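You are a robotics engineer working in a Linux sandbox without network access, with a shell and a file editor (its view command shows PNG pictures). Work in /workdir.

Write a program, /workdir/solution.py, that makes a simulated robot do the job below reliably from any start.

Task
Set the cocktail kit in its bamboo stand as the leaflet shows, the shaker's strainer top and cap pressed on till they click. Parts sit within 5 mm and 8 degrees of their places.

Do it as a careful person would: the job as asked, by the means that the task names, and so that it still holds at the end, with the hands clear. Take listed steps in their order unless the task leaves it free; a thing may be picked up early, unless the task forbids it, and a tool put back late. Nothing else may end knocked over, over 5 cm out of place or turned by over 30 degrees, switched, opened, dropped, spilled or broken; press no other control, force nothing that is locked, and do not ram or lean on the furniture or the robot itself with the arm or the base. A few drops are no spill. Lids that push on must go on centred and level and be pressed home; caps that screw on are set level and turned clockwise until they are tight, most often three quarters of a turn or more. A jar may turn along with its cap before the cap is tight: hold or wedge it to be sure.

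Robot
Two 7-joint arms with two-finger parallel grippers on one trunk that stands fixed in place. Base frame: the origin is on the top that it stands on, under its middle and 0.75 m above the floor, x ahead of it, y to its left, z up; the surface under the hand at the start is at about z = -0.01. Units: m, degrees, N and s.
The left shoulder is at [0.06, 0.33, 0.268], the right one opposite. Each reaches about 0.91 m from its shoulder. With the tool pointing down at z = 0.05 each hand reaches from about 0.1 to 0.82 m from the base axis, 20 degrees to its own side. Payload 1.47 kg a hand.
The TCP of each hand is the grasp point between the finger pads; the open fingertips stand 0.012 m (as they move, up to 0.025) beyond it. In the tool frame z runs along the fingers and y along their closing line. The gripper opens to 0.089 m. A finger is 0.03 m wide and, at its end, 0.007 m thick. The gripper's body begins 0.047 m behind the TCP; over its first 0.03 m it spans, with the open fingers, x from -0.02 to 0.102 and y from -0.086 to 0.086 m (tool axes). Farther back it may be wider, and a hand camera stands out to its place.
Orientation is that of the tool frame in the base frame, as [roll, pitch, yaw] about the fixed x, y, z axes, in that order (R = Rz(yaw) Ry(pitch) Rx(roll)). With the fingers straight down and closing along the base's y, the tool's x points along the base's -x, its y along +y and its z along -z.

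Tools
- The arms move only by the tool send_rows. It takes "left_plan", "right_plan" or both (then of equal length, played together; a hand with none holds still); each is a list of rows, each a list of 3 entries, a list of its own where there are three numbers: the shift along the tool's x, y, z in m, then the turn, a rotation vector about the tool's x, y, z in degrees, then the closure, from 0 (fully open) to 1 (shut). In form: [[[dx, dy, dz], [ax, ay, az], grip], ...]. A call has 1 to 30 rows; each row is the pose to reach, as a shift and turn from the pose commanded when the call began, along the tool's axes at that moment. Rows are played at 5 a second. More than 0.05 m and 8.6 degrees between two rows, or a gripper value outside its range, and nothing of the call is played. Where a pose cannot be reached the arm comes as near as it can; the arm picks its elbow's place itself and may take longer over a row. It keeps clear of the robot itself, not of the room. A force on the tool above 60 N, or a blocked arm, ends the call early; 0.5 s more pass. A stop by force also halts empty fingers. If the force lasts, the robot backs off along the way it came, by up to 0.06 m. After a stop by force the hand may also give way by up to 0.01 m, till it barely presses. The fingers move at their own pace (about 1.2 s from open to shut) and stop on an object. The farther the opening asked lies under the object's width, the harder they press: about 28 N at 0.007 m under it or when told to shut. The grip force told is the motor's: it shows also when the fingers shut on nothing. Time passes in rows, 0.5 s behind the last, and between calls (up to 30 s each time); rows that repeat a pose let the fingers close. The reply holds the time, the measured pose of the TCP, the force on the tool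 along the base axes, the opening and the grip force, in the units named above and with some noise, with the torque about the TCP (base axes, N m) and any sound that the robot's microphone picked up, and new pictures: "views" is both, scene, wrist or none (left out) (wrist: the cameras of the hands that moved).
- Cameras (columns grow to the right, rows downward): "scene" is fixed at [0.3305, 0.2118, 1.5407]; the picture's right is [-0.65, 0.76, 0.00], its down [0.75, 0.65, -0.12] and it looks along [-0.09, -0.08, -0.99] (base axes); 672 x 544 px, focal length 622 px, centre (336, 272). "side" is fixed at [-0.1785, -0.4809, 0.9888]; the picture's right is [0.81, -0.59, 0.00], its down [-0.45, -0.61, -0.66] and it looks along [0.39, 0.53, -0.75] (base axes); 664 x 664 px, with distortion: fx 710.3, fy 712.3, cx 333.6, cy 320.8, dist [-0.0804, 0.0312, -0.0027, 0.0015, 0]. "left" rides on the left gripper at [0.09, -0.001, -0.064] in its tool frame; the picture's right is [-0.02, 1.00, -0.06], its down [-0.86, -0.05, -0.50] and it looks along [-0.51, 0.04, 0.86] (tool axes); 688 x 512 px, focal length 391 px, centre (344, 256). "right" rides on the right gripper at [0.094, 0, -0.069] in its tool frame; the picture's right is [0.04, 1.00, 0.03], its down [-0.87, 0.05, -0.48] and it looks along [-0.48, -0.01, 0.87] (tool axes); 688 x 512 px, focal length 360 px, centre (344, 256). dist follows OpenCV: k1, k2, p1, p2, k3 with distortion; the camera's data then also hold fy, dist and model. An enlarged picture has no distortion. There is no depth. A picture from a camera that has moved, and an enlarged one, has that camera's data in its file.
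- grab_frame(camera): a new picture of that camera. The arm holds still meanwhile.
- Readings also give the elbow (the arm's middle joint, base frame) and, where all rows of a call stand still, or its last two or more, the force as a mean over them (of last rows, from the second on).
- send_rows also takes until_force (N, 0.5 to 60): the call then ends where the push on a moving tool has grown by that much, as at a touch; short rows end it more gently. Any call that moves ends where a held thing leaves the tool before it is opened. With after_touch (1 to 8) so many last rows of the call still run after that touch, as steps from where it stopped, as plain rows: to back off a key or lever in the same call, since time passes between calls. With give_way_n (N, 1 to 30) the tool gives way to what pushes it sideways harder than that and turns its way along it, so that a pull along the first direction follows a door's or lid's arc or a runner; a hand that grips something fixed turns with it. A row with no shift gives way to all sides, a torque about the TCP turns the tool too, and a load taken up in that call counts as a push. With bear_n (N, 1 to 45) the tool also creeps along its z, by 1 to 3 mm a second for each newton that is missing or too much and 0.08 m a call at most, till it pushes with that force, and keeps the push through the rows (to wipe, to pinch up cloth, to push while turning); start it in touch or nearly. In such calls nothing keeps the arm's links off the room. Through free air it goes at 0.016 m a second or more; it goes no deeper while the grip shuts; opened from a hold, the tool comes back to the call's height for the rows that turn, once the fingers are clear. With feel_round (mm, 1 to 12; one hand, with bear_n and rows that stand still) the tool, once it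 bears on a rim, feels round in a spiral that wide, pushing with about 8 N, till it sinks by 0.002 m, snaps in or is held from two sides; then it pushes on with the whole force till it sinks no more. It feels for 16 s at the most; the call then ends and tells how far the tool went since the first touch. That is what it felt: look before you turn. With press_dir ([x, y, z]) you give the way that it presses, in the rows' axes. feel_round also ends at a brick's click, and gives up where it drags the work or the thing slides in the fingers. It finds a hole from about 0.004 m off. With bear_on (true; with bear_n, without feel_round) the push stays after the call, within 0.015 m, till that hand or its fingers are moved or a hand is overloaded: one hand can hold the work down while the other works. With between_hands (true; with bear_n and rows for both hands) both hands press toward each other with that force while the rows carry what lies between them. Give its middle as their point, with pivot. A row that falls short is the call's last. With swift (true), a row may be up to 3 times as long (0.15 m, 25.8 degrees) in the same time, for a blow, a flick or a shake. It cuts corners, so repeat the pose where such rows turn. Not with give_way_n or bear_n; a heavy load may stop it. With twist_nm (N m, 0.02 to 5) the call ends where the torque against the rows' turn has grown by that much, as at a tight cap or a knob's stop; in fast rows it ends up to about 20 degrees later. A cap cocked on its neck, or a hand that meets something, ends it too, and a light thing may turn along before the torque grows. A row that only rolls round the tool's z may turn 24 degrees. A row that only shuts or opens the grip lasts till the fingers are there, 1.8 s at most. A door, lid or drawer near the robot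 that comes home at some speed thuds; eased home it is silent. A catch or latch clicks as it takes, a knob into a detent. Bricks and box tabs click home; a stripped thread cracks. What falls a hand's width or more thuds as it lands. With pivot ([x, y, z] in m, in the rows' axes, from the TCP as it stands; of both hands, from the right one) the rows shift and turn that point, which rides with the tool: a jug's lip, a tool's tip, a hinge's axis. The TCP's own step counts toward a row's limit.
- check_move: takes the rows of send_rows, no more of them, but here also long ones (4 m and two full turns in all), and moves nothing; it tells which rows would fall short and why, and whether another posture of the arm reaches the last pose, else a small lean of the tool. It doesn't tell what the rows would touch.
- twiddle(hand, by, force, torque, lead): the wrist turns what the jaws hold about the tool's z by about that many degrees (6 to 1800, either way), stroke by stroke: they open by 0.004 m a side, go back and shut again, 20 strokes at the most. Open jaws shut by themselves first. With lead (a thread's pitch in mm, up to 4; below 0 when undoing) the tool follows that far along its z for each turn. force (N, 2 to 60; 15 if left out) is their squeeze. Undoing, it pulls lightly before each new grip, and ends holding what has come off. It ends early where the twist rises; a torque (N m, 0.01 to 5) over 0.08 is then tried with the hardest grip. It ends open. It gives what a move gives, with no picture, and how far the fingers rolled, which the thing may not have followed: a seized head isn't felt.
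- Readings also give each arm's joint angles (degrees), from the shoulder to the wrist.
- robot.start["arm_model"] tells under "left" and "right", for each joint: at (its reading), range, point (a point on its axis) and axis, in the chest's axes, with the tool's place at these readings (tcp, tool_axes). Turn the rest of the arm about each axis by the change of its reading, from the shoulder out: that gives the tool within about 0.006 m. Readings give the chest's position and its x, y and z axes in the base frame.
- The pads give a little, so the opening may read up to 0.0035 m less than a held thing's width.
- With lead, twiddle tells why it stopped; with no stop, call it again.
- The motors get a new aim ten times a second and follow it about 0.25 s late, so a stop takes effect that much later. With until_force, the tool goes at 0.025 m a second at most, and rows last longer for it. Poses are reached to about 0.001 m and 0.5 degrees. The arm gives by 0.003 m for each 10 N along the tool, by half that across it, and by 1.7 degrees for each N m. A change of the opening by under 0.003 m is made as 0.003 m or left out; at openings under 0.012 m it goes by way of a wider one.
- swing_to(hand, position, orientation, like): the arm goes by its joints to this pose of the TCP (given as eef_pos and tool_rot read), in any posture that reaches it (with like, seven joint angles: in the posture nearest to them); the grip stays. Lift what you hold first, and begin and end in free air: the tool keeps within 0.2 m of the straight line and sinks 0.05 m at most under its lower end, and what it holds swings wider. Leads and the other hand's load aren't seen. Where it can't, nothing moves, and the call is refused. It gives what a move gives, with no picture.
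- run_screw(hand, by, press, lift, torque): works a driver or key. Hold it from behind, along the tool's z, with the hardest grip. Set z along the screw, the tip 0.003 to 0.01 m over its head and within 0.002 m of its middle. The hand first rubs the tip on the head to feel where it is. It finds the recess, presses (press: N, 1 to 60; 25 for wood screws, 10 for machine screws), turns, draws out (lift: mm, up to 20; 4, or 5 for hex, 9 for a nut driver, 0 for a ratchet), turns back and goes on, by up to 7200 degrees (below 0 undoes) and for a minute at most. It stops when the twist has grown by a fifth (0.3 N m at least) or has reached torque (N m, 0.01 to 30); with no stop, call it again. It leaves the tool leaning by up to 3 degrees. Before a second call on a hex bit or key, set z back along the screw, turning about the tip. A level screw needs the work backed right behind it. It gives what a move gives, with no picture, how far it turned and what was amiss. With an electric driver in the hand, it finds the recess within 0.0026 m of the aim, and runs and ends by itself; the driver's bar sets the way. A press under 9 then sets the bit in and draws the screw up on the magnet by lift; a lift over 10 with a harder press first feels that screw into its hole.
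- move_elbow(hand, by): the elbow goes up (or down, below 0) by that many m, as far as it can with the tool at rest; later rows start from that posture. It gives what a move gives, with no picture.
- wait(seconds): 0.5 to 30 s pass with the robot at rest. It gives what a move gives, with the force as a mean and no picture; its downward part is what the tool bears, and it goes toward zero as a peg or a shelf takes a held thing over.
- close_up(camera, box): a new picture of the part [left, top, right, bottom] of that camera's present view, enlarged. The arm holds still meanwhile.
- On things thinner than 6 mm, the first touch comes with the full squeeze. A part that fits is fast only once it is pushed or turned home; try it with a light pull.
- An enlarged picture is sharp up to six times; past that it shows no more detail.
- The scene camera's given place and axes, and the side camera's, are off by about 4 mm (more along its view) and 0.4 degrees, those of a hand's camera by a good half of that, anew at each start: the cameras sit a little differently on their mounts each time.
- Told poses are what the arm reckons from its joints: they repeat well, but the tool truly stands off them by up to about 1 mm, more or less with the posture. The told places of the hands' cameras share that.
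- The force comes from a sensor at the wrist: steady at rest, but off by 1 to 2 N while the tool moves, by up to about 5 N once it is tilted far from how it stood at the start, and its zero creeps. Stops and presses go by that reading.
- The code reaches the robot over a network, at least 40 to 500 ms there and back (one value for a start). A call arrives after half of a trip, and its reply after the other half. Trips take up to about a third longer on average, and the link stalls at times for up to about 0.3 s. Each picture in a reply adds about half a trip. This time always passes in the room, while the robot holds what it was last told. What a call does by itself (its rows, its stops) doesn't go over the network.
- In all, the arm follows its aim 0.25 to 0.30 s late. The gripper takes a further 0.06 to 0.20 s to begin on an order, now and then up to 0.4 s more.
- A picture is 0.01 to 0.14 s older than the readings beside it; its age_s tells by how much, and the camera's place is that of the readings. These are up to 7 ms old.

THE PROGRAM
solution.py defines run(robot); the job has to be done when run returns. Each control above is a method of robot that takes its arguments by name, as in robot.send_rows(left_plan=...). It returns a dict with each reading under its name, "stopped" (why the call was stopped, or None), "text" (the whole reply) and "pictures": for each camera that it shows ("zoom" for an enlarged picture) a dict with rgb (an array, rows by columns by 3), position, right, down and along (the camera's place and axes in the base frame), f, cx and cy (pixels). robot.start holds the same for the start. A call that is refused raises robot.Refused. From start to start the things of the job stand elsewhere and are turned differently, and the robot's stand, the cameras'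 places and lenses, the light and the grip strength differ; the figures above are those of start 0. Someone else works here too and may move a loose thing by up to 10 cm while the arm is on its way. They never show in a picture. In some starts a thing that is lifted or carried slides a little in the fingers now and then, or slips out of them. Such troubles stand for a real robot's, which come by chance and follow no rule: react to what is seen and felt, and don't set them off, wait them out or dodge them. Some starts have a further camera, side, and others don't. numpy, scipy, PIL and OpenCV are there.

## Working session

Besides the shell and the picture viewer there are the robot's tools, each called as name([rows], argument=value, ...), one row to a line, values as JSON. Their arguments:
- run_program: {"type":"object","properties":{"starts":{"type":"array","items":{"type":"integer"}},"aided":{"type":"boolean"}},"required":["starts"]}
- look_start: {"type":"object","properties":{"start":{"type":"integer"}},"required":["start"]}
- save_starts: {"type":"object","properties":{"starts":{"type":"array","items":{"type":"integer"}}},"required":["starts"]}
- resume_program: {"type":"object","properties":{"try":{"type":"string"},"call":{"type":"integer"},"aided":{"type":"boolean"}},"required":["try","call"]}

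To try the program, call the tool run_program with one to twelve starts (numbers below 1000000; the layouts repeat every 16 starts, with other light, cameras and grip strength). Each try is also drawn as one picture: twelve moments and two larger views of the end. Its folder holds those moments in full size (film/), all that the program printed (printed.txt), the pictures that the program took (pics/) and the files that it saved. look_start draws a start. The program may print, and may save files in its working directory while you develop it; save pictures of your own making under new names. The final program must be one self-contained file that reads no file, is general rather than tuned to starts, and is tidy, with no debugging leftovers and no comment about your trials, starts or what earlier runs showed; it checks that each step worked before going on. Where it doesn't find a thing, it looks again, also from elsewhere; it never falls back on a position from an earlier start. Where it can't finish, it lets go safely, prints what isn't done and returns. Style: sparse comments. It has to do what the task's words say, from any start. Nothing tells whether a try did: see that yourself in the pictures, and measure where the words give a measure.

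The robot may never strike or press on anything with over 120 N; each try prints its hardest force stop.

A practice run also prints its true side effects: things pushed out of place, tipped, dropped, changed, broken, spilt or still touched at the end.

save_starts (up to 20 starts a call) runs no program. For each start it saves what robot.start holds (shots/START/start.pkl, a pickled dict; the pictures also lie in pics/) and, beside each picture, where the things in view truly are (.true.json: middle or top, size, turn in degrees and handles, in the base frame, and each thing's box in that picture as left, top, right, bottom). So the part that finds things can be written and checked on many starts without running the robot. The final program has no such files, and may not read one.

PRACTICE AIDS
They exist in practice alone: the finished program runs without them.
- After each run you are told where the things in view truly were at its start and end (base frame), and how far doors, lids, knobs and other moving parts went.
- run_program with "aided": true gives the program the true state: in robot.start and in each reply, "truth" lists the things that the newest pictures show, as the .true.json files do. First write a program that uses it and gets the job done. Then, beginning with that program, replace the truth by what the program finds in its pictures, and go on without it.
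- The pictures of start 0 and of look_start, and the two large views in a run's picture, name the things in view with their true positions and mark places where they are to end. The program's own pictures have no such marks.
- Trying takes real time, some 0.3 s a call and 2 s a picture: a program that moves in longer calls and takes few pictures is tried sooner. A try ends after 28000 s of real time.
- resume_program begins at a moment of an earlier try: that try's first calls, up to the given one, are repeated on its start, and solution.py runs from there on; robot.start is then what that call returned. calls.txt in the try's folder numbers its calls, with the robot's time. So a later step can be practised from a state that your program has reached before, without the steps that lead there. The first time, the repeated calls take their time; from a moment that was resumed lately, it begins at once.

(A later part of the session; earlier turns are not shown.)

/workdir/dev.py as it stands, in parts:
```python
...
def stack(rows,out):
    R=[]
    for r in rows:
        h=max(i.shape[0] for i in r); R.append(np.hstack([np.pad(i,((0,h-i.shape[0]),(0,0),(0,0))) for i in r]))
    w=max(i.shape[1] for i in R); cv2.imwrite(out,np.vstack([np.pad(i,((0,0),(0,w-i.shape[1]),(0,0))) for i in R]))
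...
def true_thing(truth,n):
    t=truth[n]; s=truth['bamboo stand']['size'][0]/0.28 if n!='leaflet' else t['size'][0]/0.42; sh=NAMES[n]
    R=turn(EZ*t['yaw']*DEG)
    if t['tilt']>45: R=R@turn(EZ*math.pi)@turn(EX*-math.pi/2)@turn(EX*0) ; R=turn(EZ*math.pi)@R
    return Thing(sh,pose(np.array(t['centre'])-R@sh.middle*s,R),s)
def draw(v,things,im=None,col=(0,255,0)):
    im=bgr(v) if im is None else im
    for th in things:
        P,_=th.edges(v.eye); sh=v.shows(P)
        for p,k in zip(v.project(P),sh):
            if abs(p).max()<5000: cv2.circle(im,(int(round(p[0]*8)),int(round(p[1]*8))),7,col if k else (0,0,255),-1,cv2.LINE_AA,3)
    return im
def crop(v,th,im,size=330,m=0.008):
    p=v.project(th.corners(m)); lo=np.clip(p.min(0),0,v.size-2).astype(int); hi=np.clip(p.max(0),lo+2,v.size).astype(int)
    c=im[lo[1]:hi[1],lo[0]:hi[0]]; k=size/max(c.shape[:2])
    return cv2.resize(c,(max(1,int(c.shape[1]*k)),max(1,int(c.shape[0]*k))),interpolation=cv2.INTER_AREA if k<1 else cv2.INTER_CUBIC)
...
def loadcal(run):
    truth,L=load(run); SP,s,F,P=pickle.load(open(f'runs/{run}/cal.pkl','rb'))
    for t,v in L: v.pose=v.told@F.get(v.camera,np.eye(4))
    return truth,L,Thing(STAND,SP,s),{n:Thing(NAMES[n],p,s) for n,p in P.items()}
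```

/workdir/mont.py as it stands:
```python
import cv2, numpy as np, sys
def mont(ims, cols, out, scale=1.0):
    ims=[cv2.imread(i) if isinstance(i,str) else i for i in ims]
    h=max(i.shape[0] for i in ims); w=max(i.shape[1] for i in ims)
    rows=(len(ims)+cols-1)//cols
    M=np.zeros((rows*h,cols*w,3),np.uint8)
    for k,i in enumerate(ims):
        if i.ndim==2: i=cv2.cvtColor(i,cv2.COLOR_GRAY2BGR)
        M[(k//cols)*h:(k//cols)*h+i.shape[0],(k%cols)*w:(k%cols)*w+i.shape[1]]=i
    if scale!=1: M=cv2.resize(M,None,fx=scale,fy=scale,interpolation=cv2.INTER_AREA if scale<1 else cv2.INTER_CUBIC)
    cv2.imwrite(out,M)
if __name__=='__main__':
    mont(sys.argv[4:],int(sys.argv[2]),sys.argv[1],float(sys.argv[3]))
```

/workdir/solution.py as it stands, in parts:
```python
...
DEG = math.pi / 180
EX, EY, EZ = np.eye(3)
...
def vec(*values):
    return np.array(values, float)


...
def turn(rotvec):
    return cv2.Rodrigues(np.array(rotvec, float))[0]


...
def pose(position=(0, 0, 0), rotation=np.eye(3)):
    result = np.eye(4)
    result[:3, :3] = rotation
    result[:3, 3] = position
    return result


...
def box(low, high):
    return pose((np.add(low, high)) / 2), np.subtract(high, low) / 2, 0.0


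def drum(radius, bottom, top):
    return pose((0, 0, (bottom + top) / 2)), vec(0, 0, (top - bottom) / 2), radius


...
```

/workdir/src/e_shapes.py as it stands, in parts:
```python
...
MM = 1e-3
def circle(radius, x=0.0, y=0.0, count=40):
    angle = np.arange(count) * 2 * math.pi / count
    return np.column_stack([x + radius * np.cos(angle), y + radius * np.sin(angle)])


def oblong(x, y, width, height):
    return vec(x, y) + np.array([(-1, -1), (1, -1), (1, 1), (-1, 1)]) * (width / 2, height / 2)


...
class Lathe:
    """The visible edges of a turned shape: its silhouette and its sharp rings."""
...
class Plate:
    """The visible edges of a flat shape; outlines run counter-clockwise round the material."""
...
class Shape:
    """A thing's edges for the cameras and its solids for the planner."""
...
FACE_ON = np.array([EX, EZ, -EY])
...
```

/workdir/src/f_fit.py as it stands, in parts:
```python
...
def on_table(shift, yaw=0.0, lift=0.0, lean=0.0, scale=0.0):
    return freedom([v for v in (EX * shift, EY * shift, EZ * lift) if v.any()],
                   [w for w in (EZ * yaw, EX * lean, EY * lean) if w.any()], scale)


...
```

```bash
cd /workdir && cat src/e_shapes.py src/f_fit.py
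```

```text
# ------------------------------------------------------------------ shapes
# Sizes are in mm, for a kit of scale 1. A part's origin is the middle of its
# foot, with z up and its face toward -y as it sits in the stand.

MM = 1e-3


def circle(radius, x=0.0, y=0.0, count=40):
    angle = np.arange(count) * 2 * math.pi / count
    return np.column_stack([x + radius * np.cos(angle), y + radius * np.sin(angle)])


def oblong(x, y, width, height):
    return vec(x, y) + np.array([(-1, -1), (1, -1), (1, 1), (-1, 1)]) * (width / 2, height / 2)


def along_outline(corners, spacing, closed=True):
    """Points on a polygon and the tangents there."""
    corners = np.array(corners, float)
    points, tangents = [], []
    for a, b in zip(corners if closed else corners[:-1], np.roll(corners, -1, 0)):
        count = max(1, round(norm(b - a) / spacing))
        points += [a + (b - a) * (k + 0.5) / count for k in range(count)]
        tangents += [unit(b - a)] * count
    return np.array(points) * MM, np.array(tangents)


class Lathe:
    """The visible edges of a turned shape: its silhouette and its sharp rings."""

    def __init__(self, profile, rings, spacing=4):
        self.radii, self.heights = (np.array(profile, float) * MM).T
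        self.samples, self.slopes = along_outline(profile, spacing, closed=False)
        runs = unit(np.diff([(0, profile[0][1])] + profile + [(0, profile[-1][1])], axis=0))
        bends = {ring: (runs[k], runs[k + 1]) for k, ring in enumerate(profile)}
        bends.update({ring: (vec(1, 0), vec(-1, 0)) for ring in rings})
        points, faces = [], []
        for (radius, z), sides in bends.items():
            out = np.pad(circle(1, count=max(12, round(7 * radius / spacing))), ((0, 0), (0, 1)))
            points.append((out * radius + EZ * z) * MM)
            faces.append([out * dz - EZ * dr for dr, dz in sides])
        self.rings, self.faces = np.vstack(points), np.concatenate(faces, 1)

    def edges(self, eye):
        (r, z), (dr, dz) = self.samples.T, self.slopes.T
        cosine = (r + dr * (eye[2] - z) / np.maximum(dz, 1e-6)) / max(math.hypot(*eye[:2]), 1e-6)
        seen = np.flatnonzero(np.abs(cosine) < 1)
        seen = np.tile(seen[::2] if math.hypot(*eye[:2]) < 0.35 * abs(eye[2]) else seen, 2)
        angle = azimuth(eye) + np.arccos(cosine[seen]) * np.repeat((1, -1), len(seen) // 2)
        out = np.column_stack([np.cos(angle), np.sin(angle), 0 * angle])
        outline = out * r[seen, None] + EZ * z[seen, None]
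        normals = out * dz[seen, None] - EZ * dr[seen, None]
        rings = self.rings[(self.faces * (eye - self.rings)).sum(2).prod(0) <= 0]
        points = np.vstack([outline, rings])
        tangents = unit(np.vstack([np.cross(normals, eye - outline), np.cross(EZ, rings)]))
        way = points[:, None] + unit(eye - points)[:, None] * np.geomspace(1.5 * MM, 0.12, 14)[:, None]
        wall = np.interp(way[..., 2], self.heights, self.radii, 0, 0)
        shown = (np.hypot(way[..., 0], way[..., 1]) > wall - 0.15 * MM).all(1)
        return points[shown], tangents[shown]


class Plate:
    """The visible edges of a flat shape; outlines run counter-clockwise round the material."""

    def __init__(self, outlines, faces, axes=np.eye(3), spacing=5, closed=True):
        pieces = [along_outline(outline, spacing, closed) for outline in outlines]
        self.points, self.tangents = (np.vstack(each) @ axes[:2] for each in zip(*pieces))
        self.normal, self.faces = axes[2], np.array(faces) * MM

    def edges(self, eye):
        far, near = self.faces[[0, -1]] if eye @ self.normal > self.faces.mean() else self.faces[[-1, 0]]
        facing = (np.cross(self.tangents, self.normal) * unit(eye - self.points)).sum(1)
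        wall = facing * abs(far - near) > 0.5 * MM
        return (np.vstack([self.points + near * self.normal, self.points[wall] + far * self.normal]),
                np.vstack([self.tangents, self.tangents[wall]]))


class Shape:
    """A thing's edges for the cameras and its solids for the planner."""

    def __init__(self, name, pieces, solids):
        self.name, self.pieces = name, pieces
        self.solids = place_solids(np.eye(4), solids, MM)
        signs = np.array(list(itertools.product((-1, 1), repeat=3)))
        self.corners = np.vstack([apply(P, signs * (half + (r, r, 0))) for P, half, r in self.solids])
        self.middle = (self.corners.min(0) + self.corners.max(0)) / 2
        self.length = self.corners[:, 2].max()

    def edges(self, eye):
        return [np.vstack(each) for each in zip(*(piece.edges(eye) for piece in self.pieces))]


FACE_ON = np.array([EX, EZ, -EY])
STAND_TOP = 48 * MM

STAND = Shape("stand", [
    Plate([oblong(0, 0, 280, 112)], [48], spacing=8),
    Plate([circle(26.3, -95, 0), circle(17.8, -22, -25, 32), circle(13.3, -22, 30, 28), circle(4.3, 30, 30, 16),
           oblong(95, 30, 16.5, 3.9), oblong(72, -28, 39.5, 3.9)], [48], spacing=3),
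], [box((-140, -56, 0), (140, 56, 48))])

TIN = Shape("shaker tin", [
    Lathe([(23, 0), (24, 1), (29.6, 105)], [(24, 1), (29.6, 105), (28.5, 105)]),
], [drum(27, 0, 52), drum(29.6, 52, 105)])

TOP = Shape("strainer top", [
    Lathe([(31.3, 0), (31.3, 10), (30, 17), (27.5, 23), (23.5, 29.5), (16.5, 36), (16.5, 51), (15.5, 52)],
          [(31.3, 0), (16.5, 36), (16.5, 51), (15.5, 52)], 3),
], [drum(33, 0, 20), drum(28, 20, 30), drum(22, 30, 36), drum(16.5, 36, 52)])

CAP = Shape("shaker cap", [
    Lathe([(18, 0), (17.8, 22.5), (16.5, 24)], [(18, 0), (17.8, 22.5), (16.5, 24)], 3),
], [drum(19.5, 0, 4), drum(18, 4, 24)])

JIGGER = Shape("jigger", [
    Lathe([(17, 0), (7.7, 35), (8.7, 37.5), (7.7, 40), (21, 88)], [(17, 0), (21, 88), (20, 88)], 3),
], [drum(17, 0, 18), drum(14, 18, 62), drum(17.5, 62, 75), drum(21, 75, 88)])

MUDDLER = Shape("muddler", [
    Lathe([(10.5, 0), (12.5, 2), (12.5, 39), (9.7, 42), (9.7, 156), (14, 172), (14, 177), (11, 180)],
          [(12.5, 2), (9.7, 42), (11, 180)]),
], [drum(12.5, 0, 42), drum(10, 42, 158), drum(14.5, 158, 180)])

SPOON = Shape("bar spoon", [
    Lathe([(2.5, 0), (3.5, 1), (3.5, 44), (2.6, 50), (2.6, 150), (1.8, 173)], [(3.2, 0.5)]),
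    Plate([circle(1, count=28) * (11.5, 19.5) + (0, 191.5)], [0], FACE_ON),
], [drum(3.5, 0, 172), box((-11.5, -2, 172), (11.5, 4, 211))])

STRAINER = Shape("cocktail strainer", [
    Plate([[(-7.5, 92), (-7.5, 4), (-5, 0), (5, 0), (7.5, 4), (7.5, 92)]
           + [(34 * math.sin(a), 124 - 34 * math.cos(a)) for a in np.linspace(0.36, 2 * math.pi - 0.36, 40)]],
          [-1.25, 1.25], FACE_ON, 4),
    Plate([oblong(x, 124, 3.6, 36 - abs(x) * 2 / 3)[::-1] for x in (-18, -9, 0, 9, 18)], [-1.25, 1.25], FACE_ON, 9),
], [box((-7.5, -1.25, 0), (7.5, 1.25, 92)), (pose((0, -5, 124), FACE_ON.T), vec(0, 0, 6.5), 34.5)])

OPENER = Shape("bottle opener", [
    Plate([[(-15, 0), (15, 0), (19, 5), (19, 165), (15, 170), (-15, 170), (-19, 165), (-19, 5)],
           circle(10.6, 0, 24, 20)[::-1], oblong(0, 148, 26, 18)[::-1]], [-1.25, 1.25], FACE_ON, 4),
], [box((-19, -1.25, 0), (19, 1.25, 170))])


class Thing:
    """A shape at a pose, at a scale."""

    def __init__(self, shape, T, scale):
        self.shape, self.pose, self.scale = shape, T, scale

    def at(self, T):
        return Thing(self.shape, T, self.scale)

    def point(self, local):
        return apply(self.pose, np.asarray(local) * self.scale)

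    @property
    def middle(self):
        return self.point(self.shape.middle)

    def corners(self, margin=0.0):
        corners = self.point(self.shape.corners)
        return (corners[:, None] + margin * np.vstack([np.eye(3), -np.eye(3)])).reshape(-1, 3)

    def solids(self):
        return place_solids(self.pose, self.shape.solids, self.scale)

    def edges(self, eye):
        points, tangents = self.shape.edges(apply(inverse(self.pose), eye) / self.scale)
        return self.point(points), tangents @ self.pose[:3, :3].T


# ----------------------------------------------------------- edge fitting

PEAKS = 5


class Edges:
    """The picture's edges next to a thing's outline; offsets are in metres at the thing."""

    def __init__(self, thing, view, reach, room=None):
        points, tangents = thing.edges(view.eye)
        shown = view.shows(points)
        if room is not None and shown.any():
            way = points[:, None] + unit(view.eye - points)[:, None] * np.geomspace(0.003, 0.25, 30)[:, None]
            shown &= room.solid_distance(way, 0.01).min(1) > 0
        self.share = shown.mean()
        points, tangents = points[shown], tangents[shown]
        self.points = points
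        if len(points) < 8:
            self.share = 0.0
            return
        R = view.pose[:3, :3]
        pixels = view.project(points)
        run = unit(view.project(points + tangents * 1e-4) - pixels)
        across = run[:, ::-1] * (1, -1)
        flat = (pixels - view.centre) / view.f
        self.normals = np.column_stack([across, -(across * flat).sum(1)]) @ R.T
        size = (points - view.eye) @ R[:, 2] / view.f
        self.pixel = float(np.median(size))
        self.noise = np.hypot(0.45 * size, 0.14 * MM)
        blur = 0.7 if self.pixel > 0.55 * MM else 1.0 if self.pixel > 0.22 * MM else 1.5
        step = 0.7 * blur
        count = min(math.ceil(reach / self.pixel / step) + 4, 150)
        offsets = np.arange(-count, count + 1) * step
        grid = pixels[:, None] + across[:, None] * offsets[:, None]
        stretch = np.clip(0.55 * MM / self.pixel, 0.8, 3.0)
        gx, gy = (sum(sample(g, grid + run[:, None] * k * stretch) for k in range(-2, 3)) / 5
                  for g in view.slopes(blur))
        power, side = (((gx * d[:, None, :1] + gy * d[:, None, 1:]) ** 2).sum(2) for d in (across, run))
        height = np.sqrt(power)
        left, mid, right = height[:, :-2], height[:, 1:-1], height[:, 2:]
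        sharp = np.maximum(power - 3 * side, 0)[:, 1:-1]
        rival = ndimage.maximum_filter1d(height, 11, axis=1)[:, 1:-1]
        strength = sharp ** 1.5 / (sharp ** 1.5 + 30) * ((mid > left) & (mid >= right))
        strength *= np.minimum(1, 2 * mid / (rival + 1e-6)) ** 2
        best = np.argsort(-strength * (1 - 0.2 * np.abs(offsets[1:-1]) / offsets[-1]), axis=1)[:, :PEAKS]
        left, mid, right, self.strength = (np.take_along_axis(a, best, 1) for a in (left, mid, right, strength))
        shift = np.clip(0.5 * (right - left) / np.maximum(2 * mid - left - right, 1e-6), -0.5, 0.5)
        self.offsets = (offsets[1:-1][best] + shift * step) * size[:, None]


def freedom(shift=(), twist=(), scale=0.0):
    """Columns of (shift, turn, growth): the ways a fit may go, each one standard deviation long."""
    columns = [(*v, 0, 0, 0, 0) for v in shift] + [(0, 0, 0, *w, 0) for w in twist]
    return np.array(columns + ([(0,) * 6 + (scale,)] if scale else []), float).T


def on_table(shift, yaw=0.0, lift=0.0, lean=0.0, scale=0.0):
    return freedom([v for v in (EX * shift, EY * shift, EZ * lift) if v.any()],
                   [w for w in (EZ * yaw, EX * lean, EY * lean) if w.any()], scale)


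def moved(thing, change, pivot):
    rotation, growth = turn(change[3:6]), math.exp(change[6])
    position = pivot + change[:3] + growth * rotation @ (thing.pose[:3, 3] - pivot)
    return Thing(thing.shape, pose(position, rotation @ thing.pose[:3, :3]), thing.scale * growth)


class Fit:
    """A thing moved onto the edges that the views show.

    scores tells for each view that shows it what share of the outline lies on an edge.
    """

    def __init__(self, guess, views, ways, pivot=None, starts=24, room=None):
        self.thing, self.scores, self.score, self.share = guess, {}, 0.0, 0.0
        self.pivot = guess.middle if pivot is None else pivot
        self.information = np.zeros((7, 7))
        self.steps = np.zeros(ways.shape[1])
        arms = guess.corners() - self.pivot
        swing = ways[:3].T + np.cross(ways[3:6].T, arms[:, None]) + ways[6][:, None] * arms[:, None]
        spread = np.linalg.norm(swing, axis=2).max()
        for reach, width, count in ((2.6 * spread, spread / 2, starts), (spread / 2, spread / 8, 1), (0, 0, 1)):
            found = [(view, Edges(self.thing, view, reach + MM, room)) for view in views if view is not None]
            found = [(view, edges) for view, edges in found if edges.share > 0.12]
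            if not found:
                self.scores, self.score = {}, 0.0
                return
            self.climb(found, ways, width, count)
            self.thing = moved(guess, ways @ self.steps, self.pivot)

    def climb(self, found, ways, width, count):
        points, normals, offsets, strength, noise = (
            np.concatenate([getattr(edges, name) for _, edges in found])
            for name in ("points", "normals", "offsets", "strength", "noise"))
        arms = points - self.pivot - (ways @ self.steps)[:3]
        slope = np.column_stack([normals, np.cross(arms, normals), (arms * normals).sum(1)])
        jacobian = slope @ ways
        size = jacobian.shape[1]
        products = (jacobian[:, :, None] * jacobian[:, None]).reshape(len(points), -1)
        offsets = offsets + (jacobian @ self.steps)[:, None]

        def match(steps, sigma):
            miss = (offsets - (steps @ jacobian.T)[..., None]) / sigma[:, None]
            likeness = strength / (1 + 0.2 * miss * miss) ** 2
            nearest = likeness.argmax(2)
            return likeness.max(2), offsets[np.arange(len(points)), nearest]

        def merit(steps, sigma):
            return match(steps, sigma)[0].mean(1) - 0.002 * (steps ** 2).sum(1)

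        steps = self.steps[None]
        if count > 1:
            trials = RANDOM.normal(size=(10 * count, size))
            steps = np.vstack([steps, trials[np.argsort(-merit(trials, np.hypot(noise, 0.6 * width)))[:count - 1]]])
        for k in range(11 if width else 4):
            sigma = np.hypot(noise, width * 0.7 ** k)
            likeness, targets = match(steps, sigma)
            weights = 0.15 * likeness / sigma ** 2
            normal = (weights @ products).reshape(-1, size, size) + np.eye(size)
            steps = np.linalg.solve(normal, ((weights * targets) @ jacobian)[..., None])[..., 0]
        best = merit(steps, sigma).argmax()
        self.steps = steps[best]
        self.information = slope.T @ (slope * weights[best][:, None])
        likeness = match(self.steps[None], 1.6 * noise)[0][0]
        parts = np.split(likeness, np.cumsum([len(edges.points) for _, edges in found])[:-1])
        self.scores = {view: float(part.mean()) for (view, _), part in zip(found, parts)}
        self.score = float(likeness.mean())
        self.share = max(edges.share for _, edges in found)


def calibrate(stand, views):
    """The stand's true pose and scale and each camera's mounting error, from views of the stand."""
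    sightings = []
    for view in views:
        wide = 1 if view.camera in HANDS else 2.5
        fit = Fit(stand, [view], on_table(wide * 0.004, 1.5 * DEG, wide * 0.006, 0.5 * DEG))
        fit = Fit(fit.thing, [view], on_table(0.002, 0.5 * DEG, 0.004, 0.7 * DEG), starts=1)
        if fit.score > 0.55 and fit.share > 0.4:
            spread = np.linalg.inv(fit.information[:6, :6] + np.eye(6))
            if view.camera in HANDS:
                sway = np.vstack([np.cross(np.eye(3), fit.pivot - view.eye).T, np.eye(3)]) * 0.05 * DEG
                spread += sway @ sway.T + np.diag([0.3 * MM] * 3 + [0] * 3) ** 2
            sightings.append((view, fit.thing, np.linalg.inv(np.linalg.cholesky(spread))))
    cameras = sorted({view.camera for view, _, _ in sightings})
    sigmas = [0.02, 0.02, 0.02, 0.1, 0.1]
    for camera in cameras:
        sigmas += [0.002] * 3 + [0.2 * DEG] * 3 if camera in HANDS else [0.004, 0.004, 0.007] + [0.35 * DEG] * 3

    def unpack(steps):
        x = steps * sigmas
        T = upright(stand.pose[:3, 3] + x[:3], azimuth(stand.pose[:3, 0]) + x[3])
        return (Thing(STAND, T, stand.scale * (1 + x[4])),
                {camera: pose(e[:3], turn(e[3:])) for camera, e in zip(cameras, x[5:].reshape(-1, 6))})

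    def misses(steps):
        true, fixes = unpack(steps)
        result = [steps]
        for view, seen, whiten in sightings:
            relative = inverse(view.told @ fixes[view.camera]) @ true.pose
            relative[:3, 3] *= seen.scale / true.scale
            due = seen.at(view.pose @ relative)
            result.append(whiten @ (*(due.middle - seen.middle), *turn_of(due.pose[:3, :3] @ seen.pose[:3, :3].T)))
        return np.concatenate(result)

    solution = least_squares(misses, np.zeros(len(sigmas)), loss="soft_l1", f_scale=2.0)
    note("calibration", len(sightings), "of", len(views), "rms", np.sqrt((solution.fun ** 2).mean()))  #DEV
    return unpack(solution.x)
```

```bash
cd /workdir && cat src/g_rig.py dev.py exp/lib2.py exp/e2.py
```

```text
# --------------------------------------------------------------- the robot

class Rig:
    """The robot's controls, in poses of the base frame."""

    def __init__(self, robot):
        self.robot = robot
        self.arms = {hand: Arm(robot.start, hand) for hand in HANDS}
        self.lenses = dict(robot.start["pictures"])
        self.fixes = {camera: np.eye(4) for camera in self.lenses}
        self.reply = robot.start

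    def call(self, control, **arguments):
        try:
            reply = getattr(self.robot, control)(**arguments)
        except self.robot.Refused as refusal:
            raise Failed(f"{control} was refused: {refusal}") from None
        for hand, arm in self.arms.items():
            if hand + "_eef_pos" in reply:
                arm.pose = read_pose(reply, hand)
                arm.q = np.radians(reply[hand + "_joint angles"])
                arm.width = reply[hand + "_width"]
                arm.force = vec(*reply[hand + "_ft_force"])
        return reply

    def rows(self, arm, poses, **options):
        """Plays the poses as rows; gives the last reply."""
        closure = float(np.clip(1 - arm.opening / OPEN, 0, 1))
        for i in range(0, len(poses), 30):
            steps = [inverse(arm.aim) @ T for T in poses[i:i + 30]]
            plan = [[step[:3, 3].tolist(), (turn_of(step[:3, :3]) / DEG).tolist(), closure] for step in steps]
            reply = self.call("send_rows", **{arm.hand + "_plan": plan}, **options)
            arm.aim = poses[i:i + 30][-1]
            if reply["stopped"]:
                arm.aim = arm.pose
                break
        return reply

    def glide(self, arm, *goals, step=0.025, **options):
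        poses, last = [], arm.aim
        for goal in goals:
            poses += line(last, goal, step, 7 * DEG)
            last = goal
        return self.rows(arm, poses, **options)

    def set_opening(self, arm, opening):
        arm.opening = min(opening, OPEN)
        return self.rows(arm, [arm.aim] * 2)

    def swing(self, arm, q):
        goal = arm.forward(q)[0]
        angles = Rotation.from_matrix(goal[:3, :3]).as_euler("xyz", degrees=True)
        reply = self.call("swing_to", hand=arm.hand, position=goal[:3, 3].tolist(),
                          orientation=angles.tolist(), like=np.degrees(q).tolist())
        arm.aim = arm.pose if reply["stopped"] else goal
        return reply

    def camera(self, name):
        """Where a camera now is, as it is told."""
        if name in self.arms:
            return self.arms[name].pose @ self.arms[name].mount
        return camera_pose(self.lenses[name])

    def screens(self):
        return np.vstack([MAST] + [arm.balls() for arm in self.arms.values()])

    def look(self, name, points=None):
        """A new picture, enlarged round the points if any are given; None if they are out of sight."""
        window = None if points is None else self.window(name, points)
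        if window is None and points is not None:
            return None
        height, width = self.lenses[name]["rgb"].shape[:2]
        if window is None or window[2] - window[0] > 0.88 * width or window[3] - window[1] > 0.88 * height:
            picture = self.call("grab_frame", camera=name)["pictures"][name]
        else:
            picture = self.call("close_up", camera=name, box=window)["pictures"]["zoom"]
        return View(name, picture, self.fixes[name], self.screens())

    def window(self, name, points):
        lens = self.lenses[name]
        size = vec(*lens["rgb"].shape[1::-1])
        local = apply(inverse(self.camera(name) @ self.fixes[name]), points)
        local = local[local[:, 2] > 0.02]
        if not len(local):
            return None
        flat = local[:, :2] / local[:, 2:]
        if lens.get("dist") is not None:
            r2 = np.minimum((flat ** 2).sum(1, keepdims=True), 1)
            flat = flat * (1 + lens["dist"][0] * r2 + lens["dist"][1] * r2 ** 2)
        pixels = vec(lens["cx"], lens["cy"]) + lens["f"] * flat
        low, high = np.maximum(pixels.min(0), 0), np.minimum(pixels.max(0), size)
        if (high - low < 4).any():
            return None
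        half = np.maximum(high - low, size / 6) / 2
        middle = np.clip((low + high) / 2, half, size - half)
        return [int(v) for v in (*(middle - half), *(middle + half))]
import sys,glob,pickle,json,time
sys.path.insert(0,'/workdir')
import numpy as np, cv2
from mont import mont
np.set_printoptions(precision=4,suppress=True,linewidth=200)
for _f in sorted(glob.glob('/workdir/src/*.py')): exec(compile(open(_f).read(),_f,'exec'))
def mkview(d):
    v=View.__new__(View); v.__dict__.update(d); return v
def load(run):
    truth,log=pickle.load(open(f'/workdir/runs/{run}/log.pkl','rb'))
    return truth,[(t,mkview(d)) for t,d in log]
def bgr(v): return v.rgb[:,:,::-1].copy()
def label(im,t): cv2.putText(im,str(t),(5,22),0,0.7,(0,255,255),2); return im
def rect(v,O,U,V,ur,vr,s,ppm=5,grid=10,gain=1.0):
    u=np.arange(ur[0],ur[1],1/ppm); w=np.arange(vr[1],vr[0],-1/ppm)
    P=np.array(O)+(u[None,:,None]*np.array(U)+w[:,None,None]*np.array(V))*1e-3*s
    px=v.project(P).astype(np.float32)
    im=cv2.remap(bgr(v),px[...,0],px[...,1],cv2.INTER_CUBIC)
    im=np.clip(im*float(gain),0,255).astype(np.uint8)
    if grid:
        for a in range(-500,500,grid):
            for b in range(-500,500,grid):
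                if ur[0]<=a<=ur[1] and vr[0]<=b<=vr[1]: cv2.drawMarker(im,(int((a-ur[0])*ppm),int((vr[1]-b)*ppm)),(0,255,0),cv2.MARKER_CROSS,5 if a and b else 11)
            cv2.putText(im,str(a),(int((a-ur[0])*ppm)-10,10),0,0.35,(0,255,255)); cv2.putText(im,str(a),(0,int((vr[1]-a)*ppm)+3),0,0.35,(0,255,255))
    return im
def stack(rows,out):
    R=[]
    for r in rows:
        h=max(i.shape[0] for i in r); R.append(np.hstack([np.pad(i,((0,h-i.shape[0]),(0,0),(0,0))) for i in r]))
    w=max(i.shape[1] for i in R); cv2.imwrite(out,np.vstack([np.pad(i,((0,0),(0,w-i.shape[1]),(0,0))) for i in R]))
NAMES={'bamboo stand':STAND,'shaker tin':TIN,'strainer top':TOP,'shaker cap':CAP,'copper jigger':JIGGER,'muddler':MUDDLER,'bar spoon':SPOON,'cocktail strainer':STRAINER,'flat bottle opener':OPENER}
for _n,_k in (('tool rest','REST'),('leaflet','LEAFLET')):
    if _k in globals(): NAMES[_n]=globals()[_k]
def true_thing(truth,n):
    t=truth[n]; s=truth['bamboo stand']['size'][0]/0.28 if n!='leaflet' else t['size'][0]/0.42; sh=NAMES[n]
    R=turn(EZ*t['yaw']*DEG)
    if t['tilt']>45: R=R@turn(EZ*math.pi)@turn(EX*-math.pi/2)@turn(EX*0) ; R=turn(EZ*math.pi)@R
    return Thing(sh,pose(np.array(t['centre'])-R@sh.middle*s,R),s)
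def draw(v,things,im=None,col=(0,255,0)):
    im=bgr(v) if im is None else im
    for th in things:
        P,_=th.edges(v.eye); sh=v.shows(P)
        for p,k in zip(v.project(P),sh):
            if abs(p).max()<5000: cv2.circle(im,(int(round(p[0]*8)),int(round(p[1]*8))),7,col if k else (0,0,255),-1,cv2.LINE_AA,3)
    return im
def crop(v,th,im,size=330,m=0.008):
    p=v.project(th.corners(m)); lo=np.clip(p.min(0),0,v.size-2).astype(int); hi=np.clip(p.max(0),lo+2,v.size).astype(int)
    c=im[lo[1]:hi[1],lo[0]:hi[0]]; k=size/max(c.shape[:2])
    return cv2.resize(c,(max(1,int(c.shape[1]*k)),max(1,int(c.shape[0]*k))),interpolation=cv2.INTER_AREA if k<1 else cv2.INTER_CUBIC)
def note(*a): print(*a)
def loadcal(run):
    truth,L=load(run); SP,s,F,P=pickle.load(open(f'runs/{run}/cal.pkl','rb'))
    for t,v in L: v.pose=v.told@F.get(v.camera,np.eye(4))
    return truth,L,Thing(STAND,SP,s),{n:Thing(NAMES[n],p,s) for n,p in P.items()}

import time, pickle
np.set_printoptions(precision=4,suppress=True,linewidth=200)
CUBE=np.array(list(itertools.product((-1,1),repeat=3)),float)
def truth_room(truth):
    solids=[]
    for n,t in truth.items():
        h=np.array(t['size'])/2
        if t['tilt']>45: h=h[[0,2,1]]
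        solids.append((upright(t['centre'],t['yaw']*DEG),h,0.0))
    return Room(truth['bamboo stand']['foot_top_z'][0],solids)
def look_poses(arm,target,az,tilt,dist,rolls=(0,)):
    d=-(math.cos(tilt)*EZ+math.sin(tilt)*heading(az))
    return [frame(np.array(target)-d*dist,d,np.cross(heading(az+math.pi),EZ))@pose((0,0,0),turn(EZ*r)@turn(EX*-10*DEG))@inverse(arm.mount) for r in rolls]
def go(rig,arm,goals,room):
    others=rig.arms[other(arm.hand)].balls()
    t=time.time()
    if goals[0].shape==(7,): c=[(0,0,[goals[0]])]
    else: c=follow(arm,[[g] for g in goals],room,others,tries=12)
    for cost,i,p in c[:3]:
        path=find_path(arm,p[0],room,others)
        if path is None: continue
        t1=time.time()-t
        for n in path:
            for q in short_swings(arm,arm.q,n):
                r=rig.swing(arm,q)
                print(' swing',arm.hand,'dq %.1f'%(np.abs(arm.q-q).max()/DEG),'err',np.array(gap(arm.pose,arm.aim))*[1e3,57.3],r['stopped'],r['clock'],'plan %.1f'%t1)
        return True
    print('no way'); return False
PARK=np.radians([-50,-35,0,80,0,115,-60])
def run(robot):
    rig=Rig(robot); truth={t['name']:t for t in robot.start['truth']}
    room=truth_room(truth); log=[]
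    def shot(tag,cam,pts=None):
        v=rig.look(cam,pts)
        if v is not None: log.append((tag,v.__dict__))
    for a in rig.arms.values(): go(rig,a,[PARK],room)
    for c in rig.lenses: shot('park',c)
    for n,t in truth.items():
        for c in ('scene','side'): shot(n,c,np.array(t['centre'])+unit(CUBE)*np.linalg.norm(t['size'])*0.6)
    rolls=np.arange(8)*45*DEG
    for n,t in truth.items():
        c=np.array(t['centre']); size=np.linalg.norm(t['size'])
        hand='left' if c[1]>0 else 'right'
        y=t['yaw']*DEG
        views=[(hand,y,1,0.16+size*0.5),(hand,math.pi+(0.8 if c[1]>0.15 else -0.8),55,0.2+size*0.5)]
        if t['tilt']>45 or n=='tool rest': views[1]=(hand,y+(0 if n in('flat bottle opener','cocktail strainer') else math.pi),60,0.3)
        if n=='tool rest': views.append((hand,y+math.pi/2,55,0.3))
        if n=='bamboo stand': views=[('left',y,1,0.3),('left',y+2,35,0.3),('left',y+4,35,0.3),('right',y+1,35,0.3),('right',y+5,35,0.3),('right',y,1,0.25)]
        if n=='leaflet': views=[(hand,y-math.pi/2,45,0.42)]
        for h,az,tilt,d in views:
            a=rig.arms[h]; o=rig.arms[other(h)]
            if joint_distance(o.q,PARK)>0.2: go(rig,o,[PARK],room)
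            for daz in (0,0.5,-0.5,1,-1,2,-2):
                if go(rig,a,look_poses(a,c,az+daz,tilt*DEG,d,rolls),room):
                    p0=a.pose; rig.call('wait',seconds=0.5); p1=a.pose; rig.call('wait',seconds=1)
                    print('settle',np.array([gap(p0,a.aim),gap(p1,a.aim),gap(a.pose,a.aim),gap(p1,a.pose)]).ravel()*([1e3,57.3]*4))
                    hh=np.array(t['size'])/2
                    if t['tilt']>45: hh=hh[[0,2,1]]
                    shot(n,h,apply(upright(c,y),CUBE*(hh+0.006)))
                    if n=='bamboo stand':
                        for xx in (-0.06,0.06): shot(n,h,apply(upright(c,y),CUBE*(0.06,0.045,0)+(xx,0,0.023)))
                    break
    pickle.dump((truth,log),open('log.pkl','wb'))
```

```bash
cd /workdir && ls runs v exp && python3 mont.py v/m.png 2 1 start0/pics/000_scene.png start0/pics/000_side.png start0/pics/000_left.png start0/pics/000_right.png
```

```text
exp:
e1.py
e2.py
lib.py
lib2.py
t1.py
t2.py
t3.py
t4.py
t5.py
t6.py
t7.py

runs:
002_start5
004_start2
005_start0
005_start14
005_start2

v:
a.png
sc1.png
sc2.png
sd1.png
```

View /workdir/v/m.png

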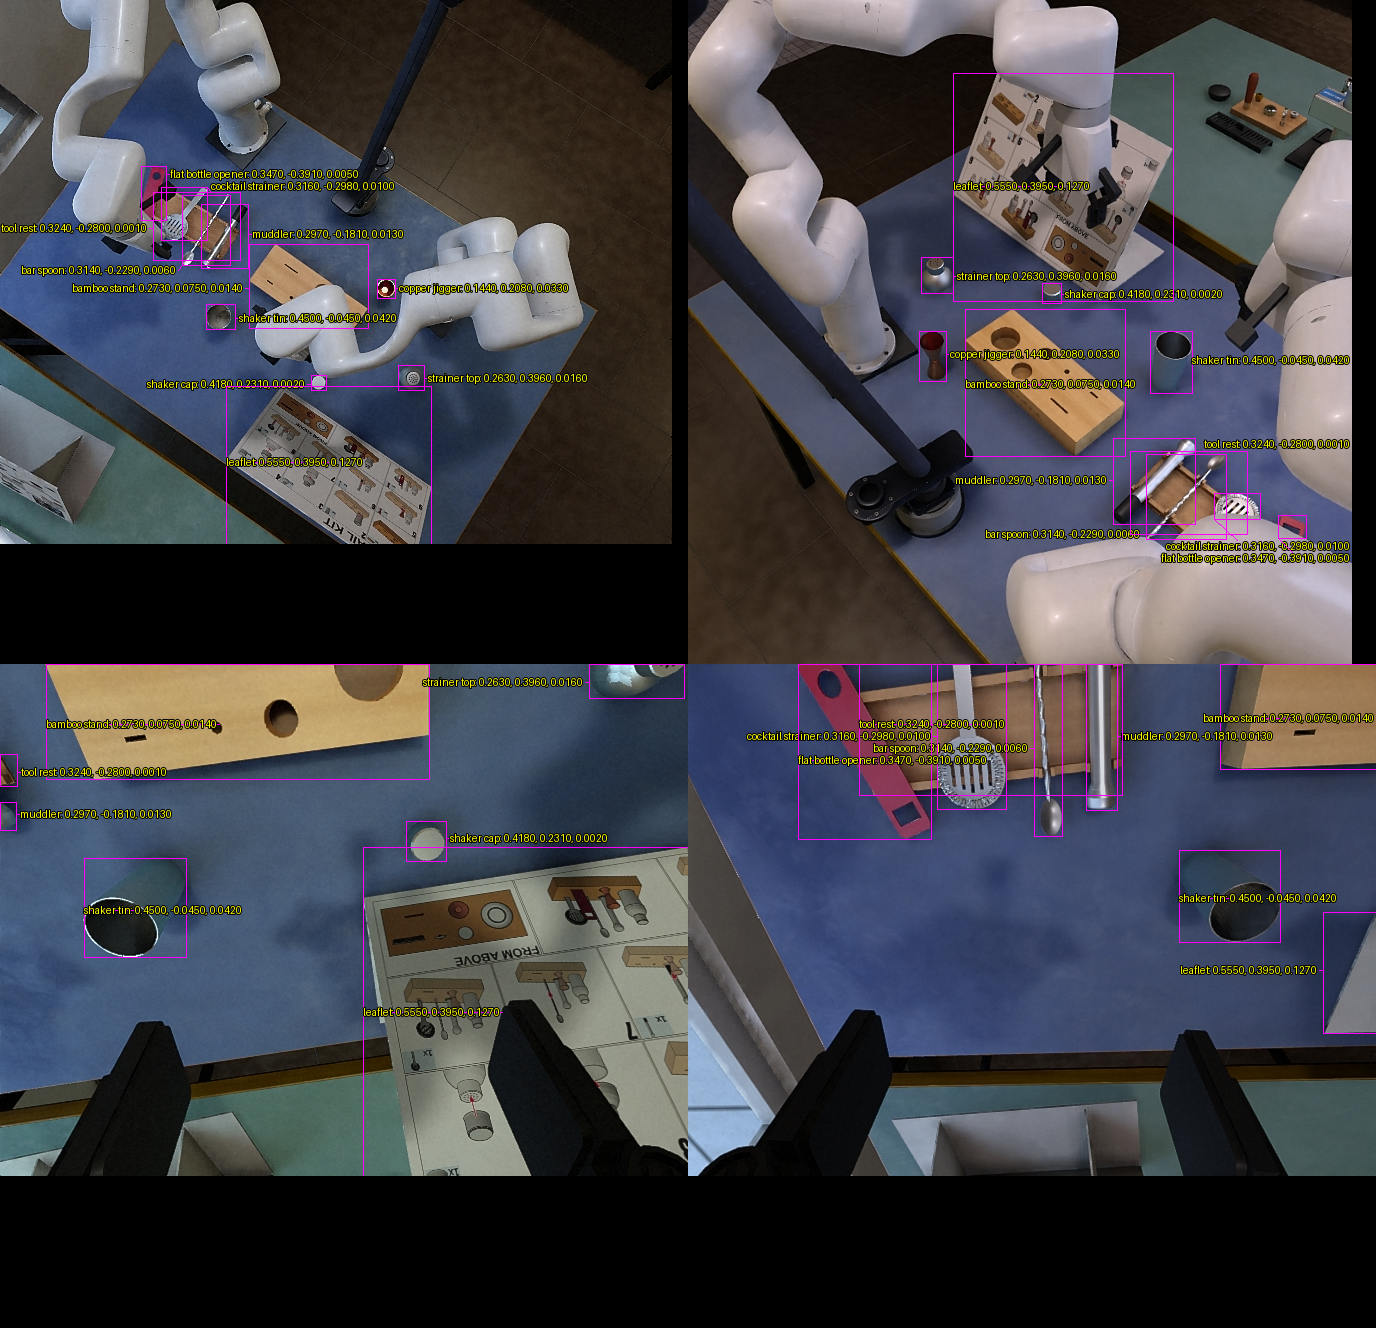

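```bash
cd /workdir && python3 - <<'E'
import re
s=open('src/e_shapes.py').read()
a=s.index('STAND = Shape'); b=s.index('class Thing')
new='''STAND = Shape("stand", [
    Plate([oblong(0, 0, 280, 112)], [48], spacing=8),
    Plate([circle(26.3, -95, 0), circle(17.8, -22, -25.5, 32), circle(13.25, -22, 30, 28), circle(4.2, 30, 30, 16),
           oblong(95, 30, 16.5, 3.7), oblong(72, -28, 39.5, 3.5)], [48], spacing=3),
], [box((-140, -56, 0), (140, 56, 48))])

TIN = Shape("shaker tin", [
    Lathe([(22.5, 0), (23.5, 1), (29.6, 105)], [(23.5, 1), (29.6, 105), (28.6, 105)]),
], [drum(26.5, 0, 52), drum(29.6, 52, 105)])

TOP = Shape("strainer top", [
    Lathe([(31.5, 0), (31, 10), (29.7, 17), (27.3, 23), (23.3, 29), (16.3, 34.5), (16, 51), (15.5, 52)],
          [(31.5, 0), (16.3, 34.5), (15.5, 52)], 3),
], [drum(32, 0, 20), drum(28, 20, 29), drum(22, 29, 35), drum(16.3, 35, 52)])

CAP = Shape("shaker cap", [
    Lathe([(18.15, 0), (18.15, 3.5), (17.6, 4.5), (17.6, 22.7), (16.4, 24)], [(18.15, 0), (16.4, 24)], 3),
], [drum(18.5, 0, 4), drum(17.6, 4, 24)])

JIGGER = Shape("jigger", [
    Lathe([(16.9, 0), (7.8, 35), (7.8, 40), (20.9, 88)], [(16.9, 0), (20.9, 88), (19.9, 88)], 3),
], [drum(17, 0, 18), drum(14, 18, 62), drum(17.5, 62, 75), drum(21, 75, 88)])

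MUDDLER = Shape("muddler", [
    Lathe([(10.3, 0), (12.3, 2), (12.3, 39.5), (9.5, 42.7), (9.5, 156), (14.3, 170), (14.3, 177), (11.3, 180)],
          [(12.3, 2), (9.5, 42.7), (11.3, 180)]),
], [drum(12.3, 0, 42), drum(9.5, 42, 158), drum(14.3, 158, 180)])

SPOON = Shape("bar spoon", [
    Lathe([(2.5, 0), (3.45, 1), (3.45, 42), (2.55, 50), (2.55, 151), (1.8, 174)], [(3.2, 0.5)]),
    Plate([circle(1, count=28) * (11, 19.3) + (0, 192.7)], [0], FACE_ON),
], [drum(3.5, 0, 173), box((-11, -2, 173), (11, 4, 212))])

STRAINER = Shape("cocktail strainer", [
    Plate([[(-7.5, 92), (-7.5, 4), (-5, 0), (5, 0), (7.5, 4), (7.5, 92)]
           + [(34 * math.sin(a), 124 - 34 * math.cos(a)) for a in np.linspace(0.36, 2 * math.pi - 0.36, 40)]],
          [-1.25, 1.25], FACE_ON, 4),
    Plate([oblong(x, 124, 3.6, 36 - abs(x) * 2 / 3)[::-1] for x in (-18, -9, 0, 9, 18)], [-1.25, 1.25], FACE_ON, 9),
], [box((-7.5, -1.25, 0), (7.5, 1.25, 92)), (pose((0, -5, 124), FACE_ON.T), vec(0, 0, 6.5), 34.5)])

OPENER = Shape("bottle opener", [
    Plate([[(-15, 0), (15, 0), (19, 5), (19, 165), (15, 170), (-15, 170), (-19, 165), (-19, 5)],
           circle(10.6, 0, 24, 20)[::-1], oblong(0, 148, 26, 18)[::-1]], [-1.25, 1.25], FACE_ON, 4),
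], [box((-19, -1.25, 0), (19, 1.25, 170))])

REST = Shape("tool rest", [
    Plate([oblong(0, y, 250, 8) for y in (-40, 40)], [14], spacing=8),
], [box((-125, -45, 0), (125, 45, 4))]
    + [box((-125, y - 4.5, 0), (125, y + 4.5, 14.5)) for y in (-40, 40)]
    + [box((x - 2, y - 4, 0), (x + 2, y + 4, 23)) for x in (-120, -94, -60, -47) for y in (-40, 40)])

BOARD = pose((0, -96.5, 0), turn(EX * 60 * DEG))
LEAFLET = Shape("leaflet", [
    Plate([oblong(0, 155.5, 422, 303), oblong(127, 51, 138, 54)], [0], BOARD[:3, :3].T, 12, origin=BOARD[:3, 3]),
    Plate([[(-202, v), (202, v)] for v in (100, 188, 276)] + [[(u, 100), (u, 276)] for u in (-101, 0, 101)],
          [0], BOARD[:3, :3].T, 25, closed=False, origin=BOARD[:3, 3]),
], [(BOARD @ pose((0, 154, -2)), vec(211, 154, 4), 0.0), box((-211, -97, 0), (211, 97, 8)),
    box((-100, 0, 0), (100, 97, 150))])


'''
s=s[:a]+new+s[b:]
s=s.replace('''spacing=5, closed=True):
        pieces''','''spacing=5, closed=True, origin=(0, 0, 0)):
        pieces''').replace('''        self.normal, self.faces = axes[2]''','''        self.points += np.array(origin) * MM
        self.normal, self.faces = axes[2]''')
open('src/e_shapes.py','w').write(s)
E
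cat > build.py <<'E'
#!/usr/bin/env python3
"""build.py [dev|final] [extra files...]: concatenates src into solution.py"""
import sys,glob,re
mode=sys.argv[1] if len(sys.argv)>1 else 'dev'
text=''.join(open(f).read() for f in sorted(glob.glob('/workdir/src/*.py')))
if mode=='final':
    text=''.join(l for l in text.splitlines(True) if '#DEV' not in l)
else:
    text+='\n\n'+open('/workdir/exp/devhooks.py').read()
    for f in sys.argv[2:]: text+='\n\n'+open(f).read()
open('/workdir/solution.py','w').write(text)
compile(text,'solution.py','exec'); print(len(text.splitlines()),'lines')
E
cat > exp/t8.py <<'E'
from dev import *
rows=[]
for run in ('005_start2','005_start0'):
    truth,L,stand,P=loadcal(run); row=[]
    for n in ('leaflet','tool rest'):
        th=true_thing(truth,n)
        for t,v in L:
            if t==n:
                f=Fit(th,[v],on_table(0.004,1*DEG,scale=0.01)); print(n,v.camera,f.score,f.share,(f.thing.pose[:3,3]-th.pose[:3,3])*1e3,f.thing.scale/th.scale)
                row.append(crop(v,th,draw(v,[f.thing]),480))
    rows+= [row[:4],row[4:]]
stack([r for r in rows if r],'v/a.png')
E
./py exp/t8.py
```

```text
leaflet scene 0.8428005525480567 0.9909502262443439 [-1.5492 -0.9676  0.304 ] 0.9977305053417502
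leaflet side 0.7671095519402532 0.8733031674208145 [-2.425   0.0772  0.8763] 0.9934575897810484
leaflet left 0.7147857181309227 0.9864253393665159 [-1.9377 -0.0909  0.2386] 0.9982189577130202
tool rest scene 0.5080424424210195 1.0 [-0.497  -1.6032 -0.0182] 1.001697491024083
tool rest side 0.30338982326435315 1.0 [-0.5694  2.6276  0.001 ] 0.9999103097721768
tool rest right 0.5223407643869795 1.0 [ 0.848  -0.5038  0.0015] 0.9998560813702385
tool rest right 0.41843449393375864 1.0 [0.4311 0.4449 0.0117] 0.9989126389098827
tool rest right 0.4576008104831078 1.0 [ 2.0467 -0.7611  0.042 ] 0.9960825591699399
leaflet scene 0.7890941921276222 0.8823529411764706 [-2.7841  0.5261 -0.2083] 1.0015263856123398
leaflet side 0.8636085603601545 0.5746606334841629 [-0.2976  4.6087  0.8685] 0.9936358724593837
leaflet left 0.709322412881641 0.8959276018099548 [-4.0013 -1.1903  0.7538] 0.9944763114282004
tool rest scene 0.5744973385607586 1.0 [-0.1201 -0.9434 -0.0564] 1.0049893841921447
tool rest side 0.5261349047329746 0.796875 [ 2.9446  3.1551 -0.0108] 1.0009545425277095
tool rest right 0.5385142131748168 1.0 [ 0.3355 -0.6355 -0.0349] 1.0030886108187917
tool rest right 0.42953426220568613 1.0 [ 0.1334 -0.7018 -0.0656] 1.0058086796575407
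tool rest right 0.5291142949259762 1.0 [-1.0602 -0.1485 -0.0926] 1.0081963806580845
```

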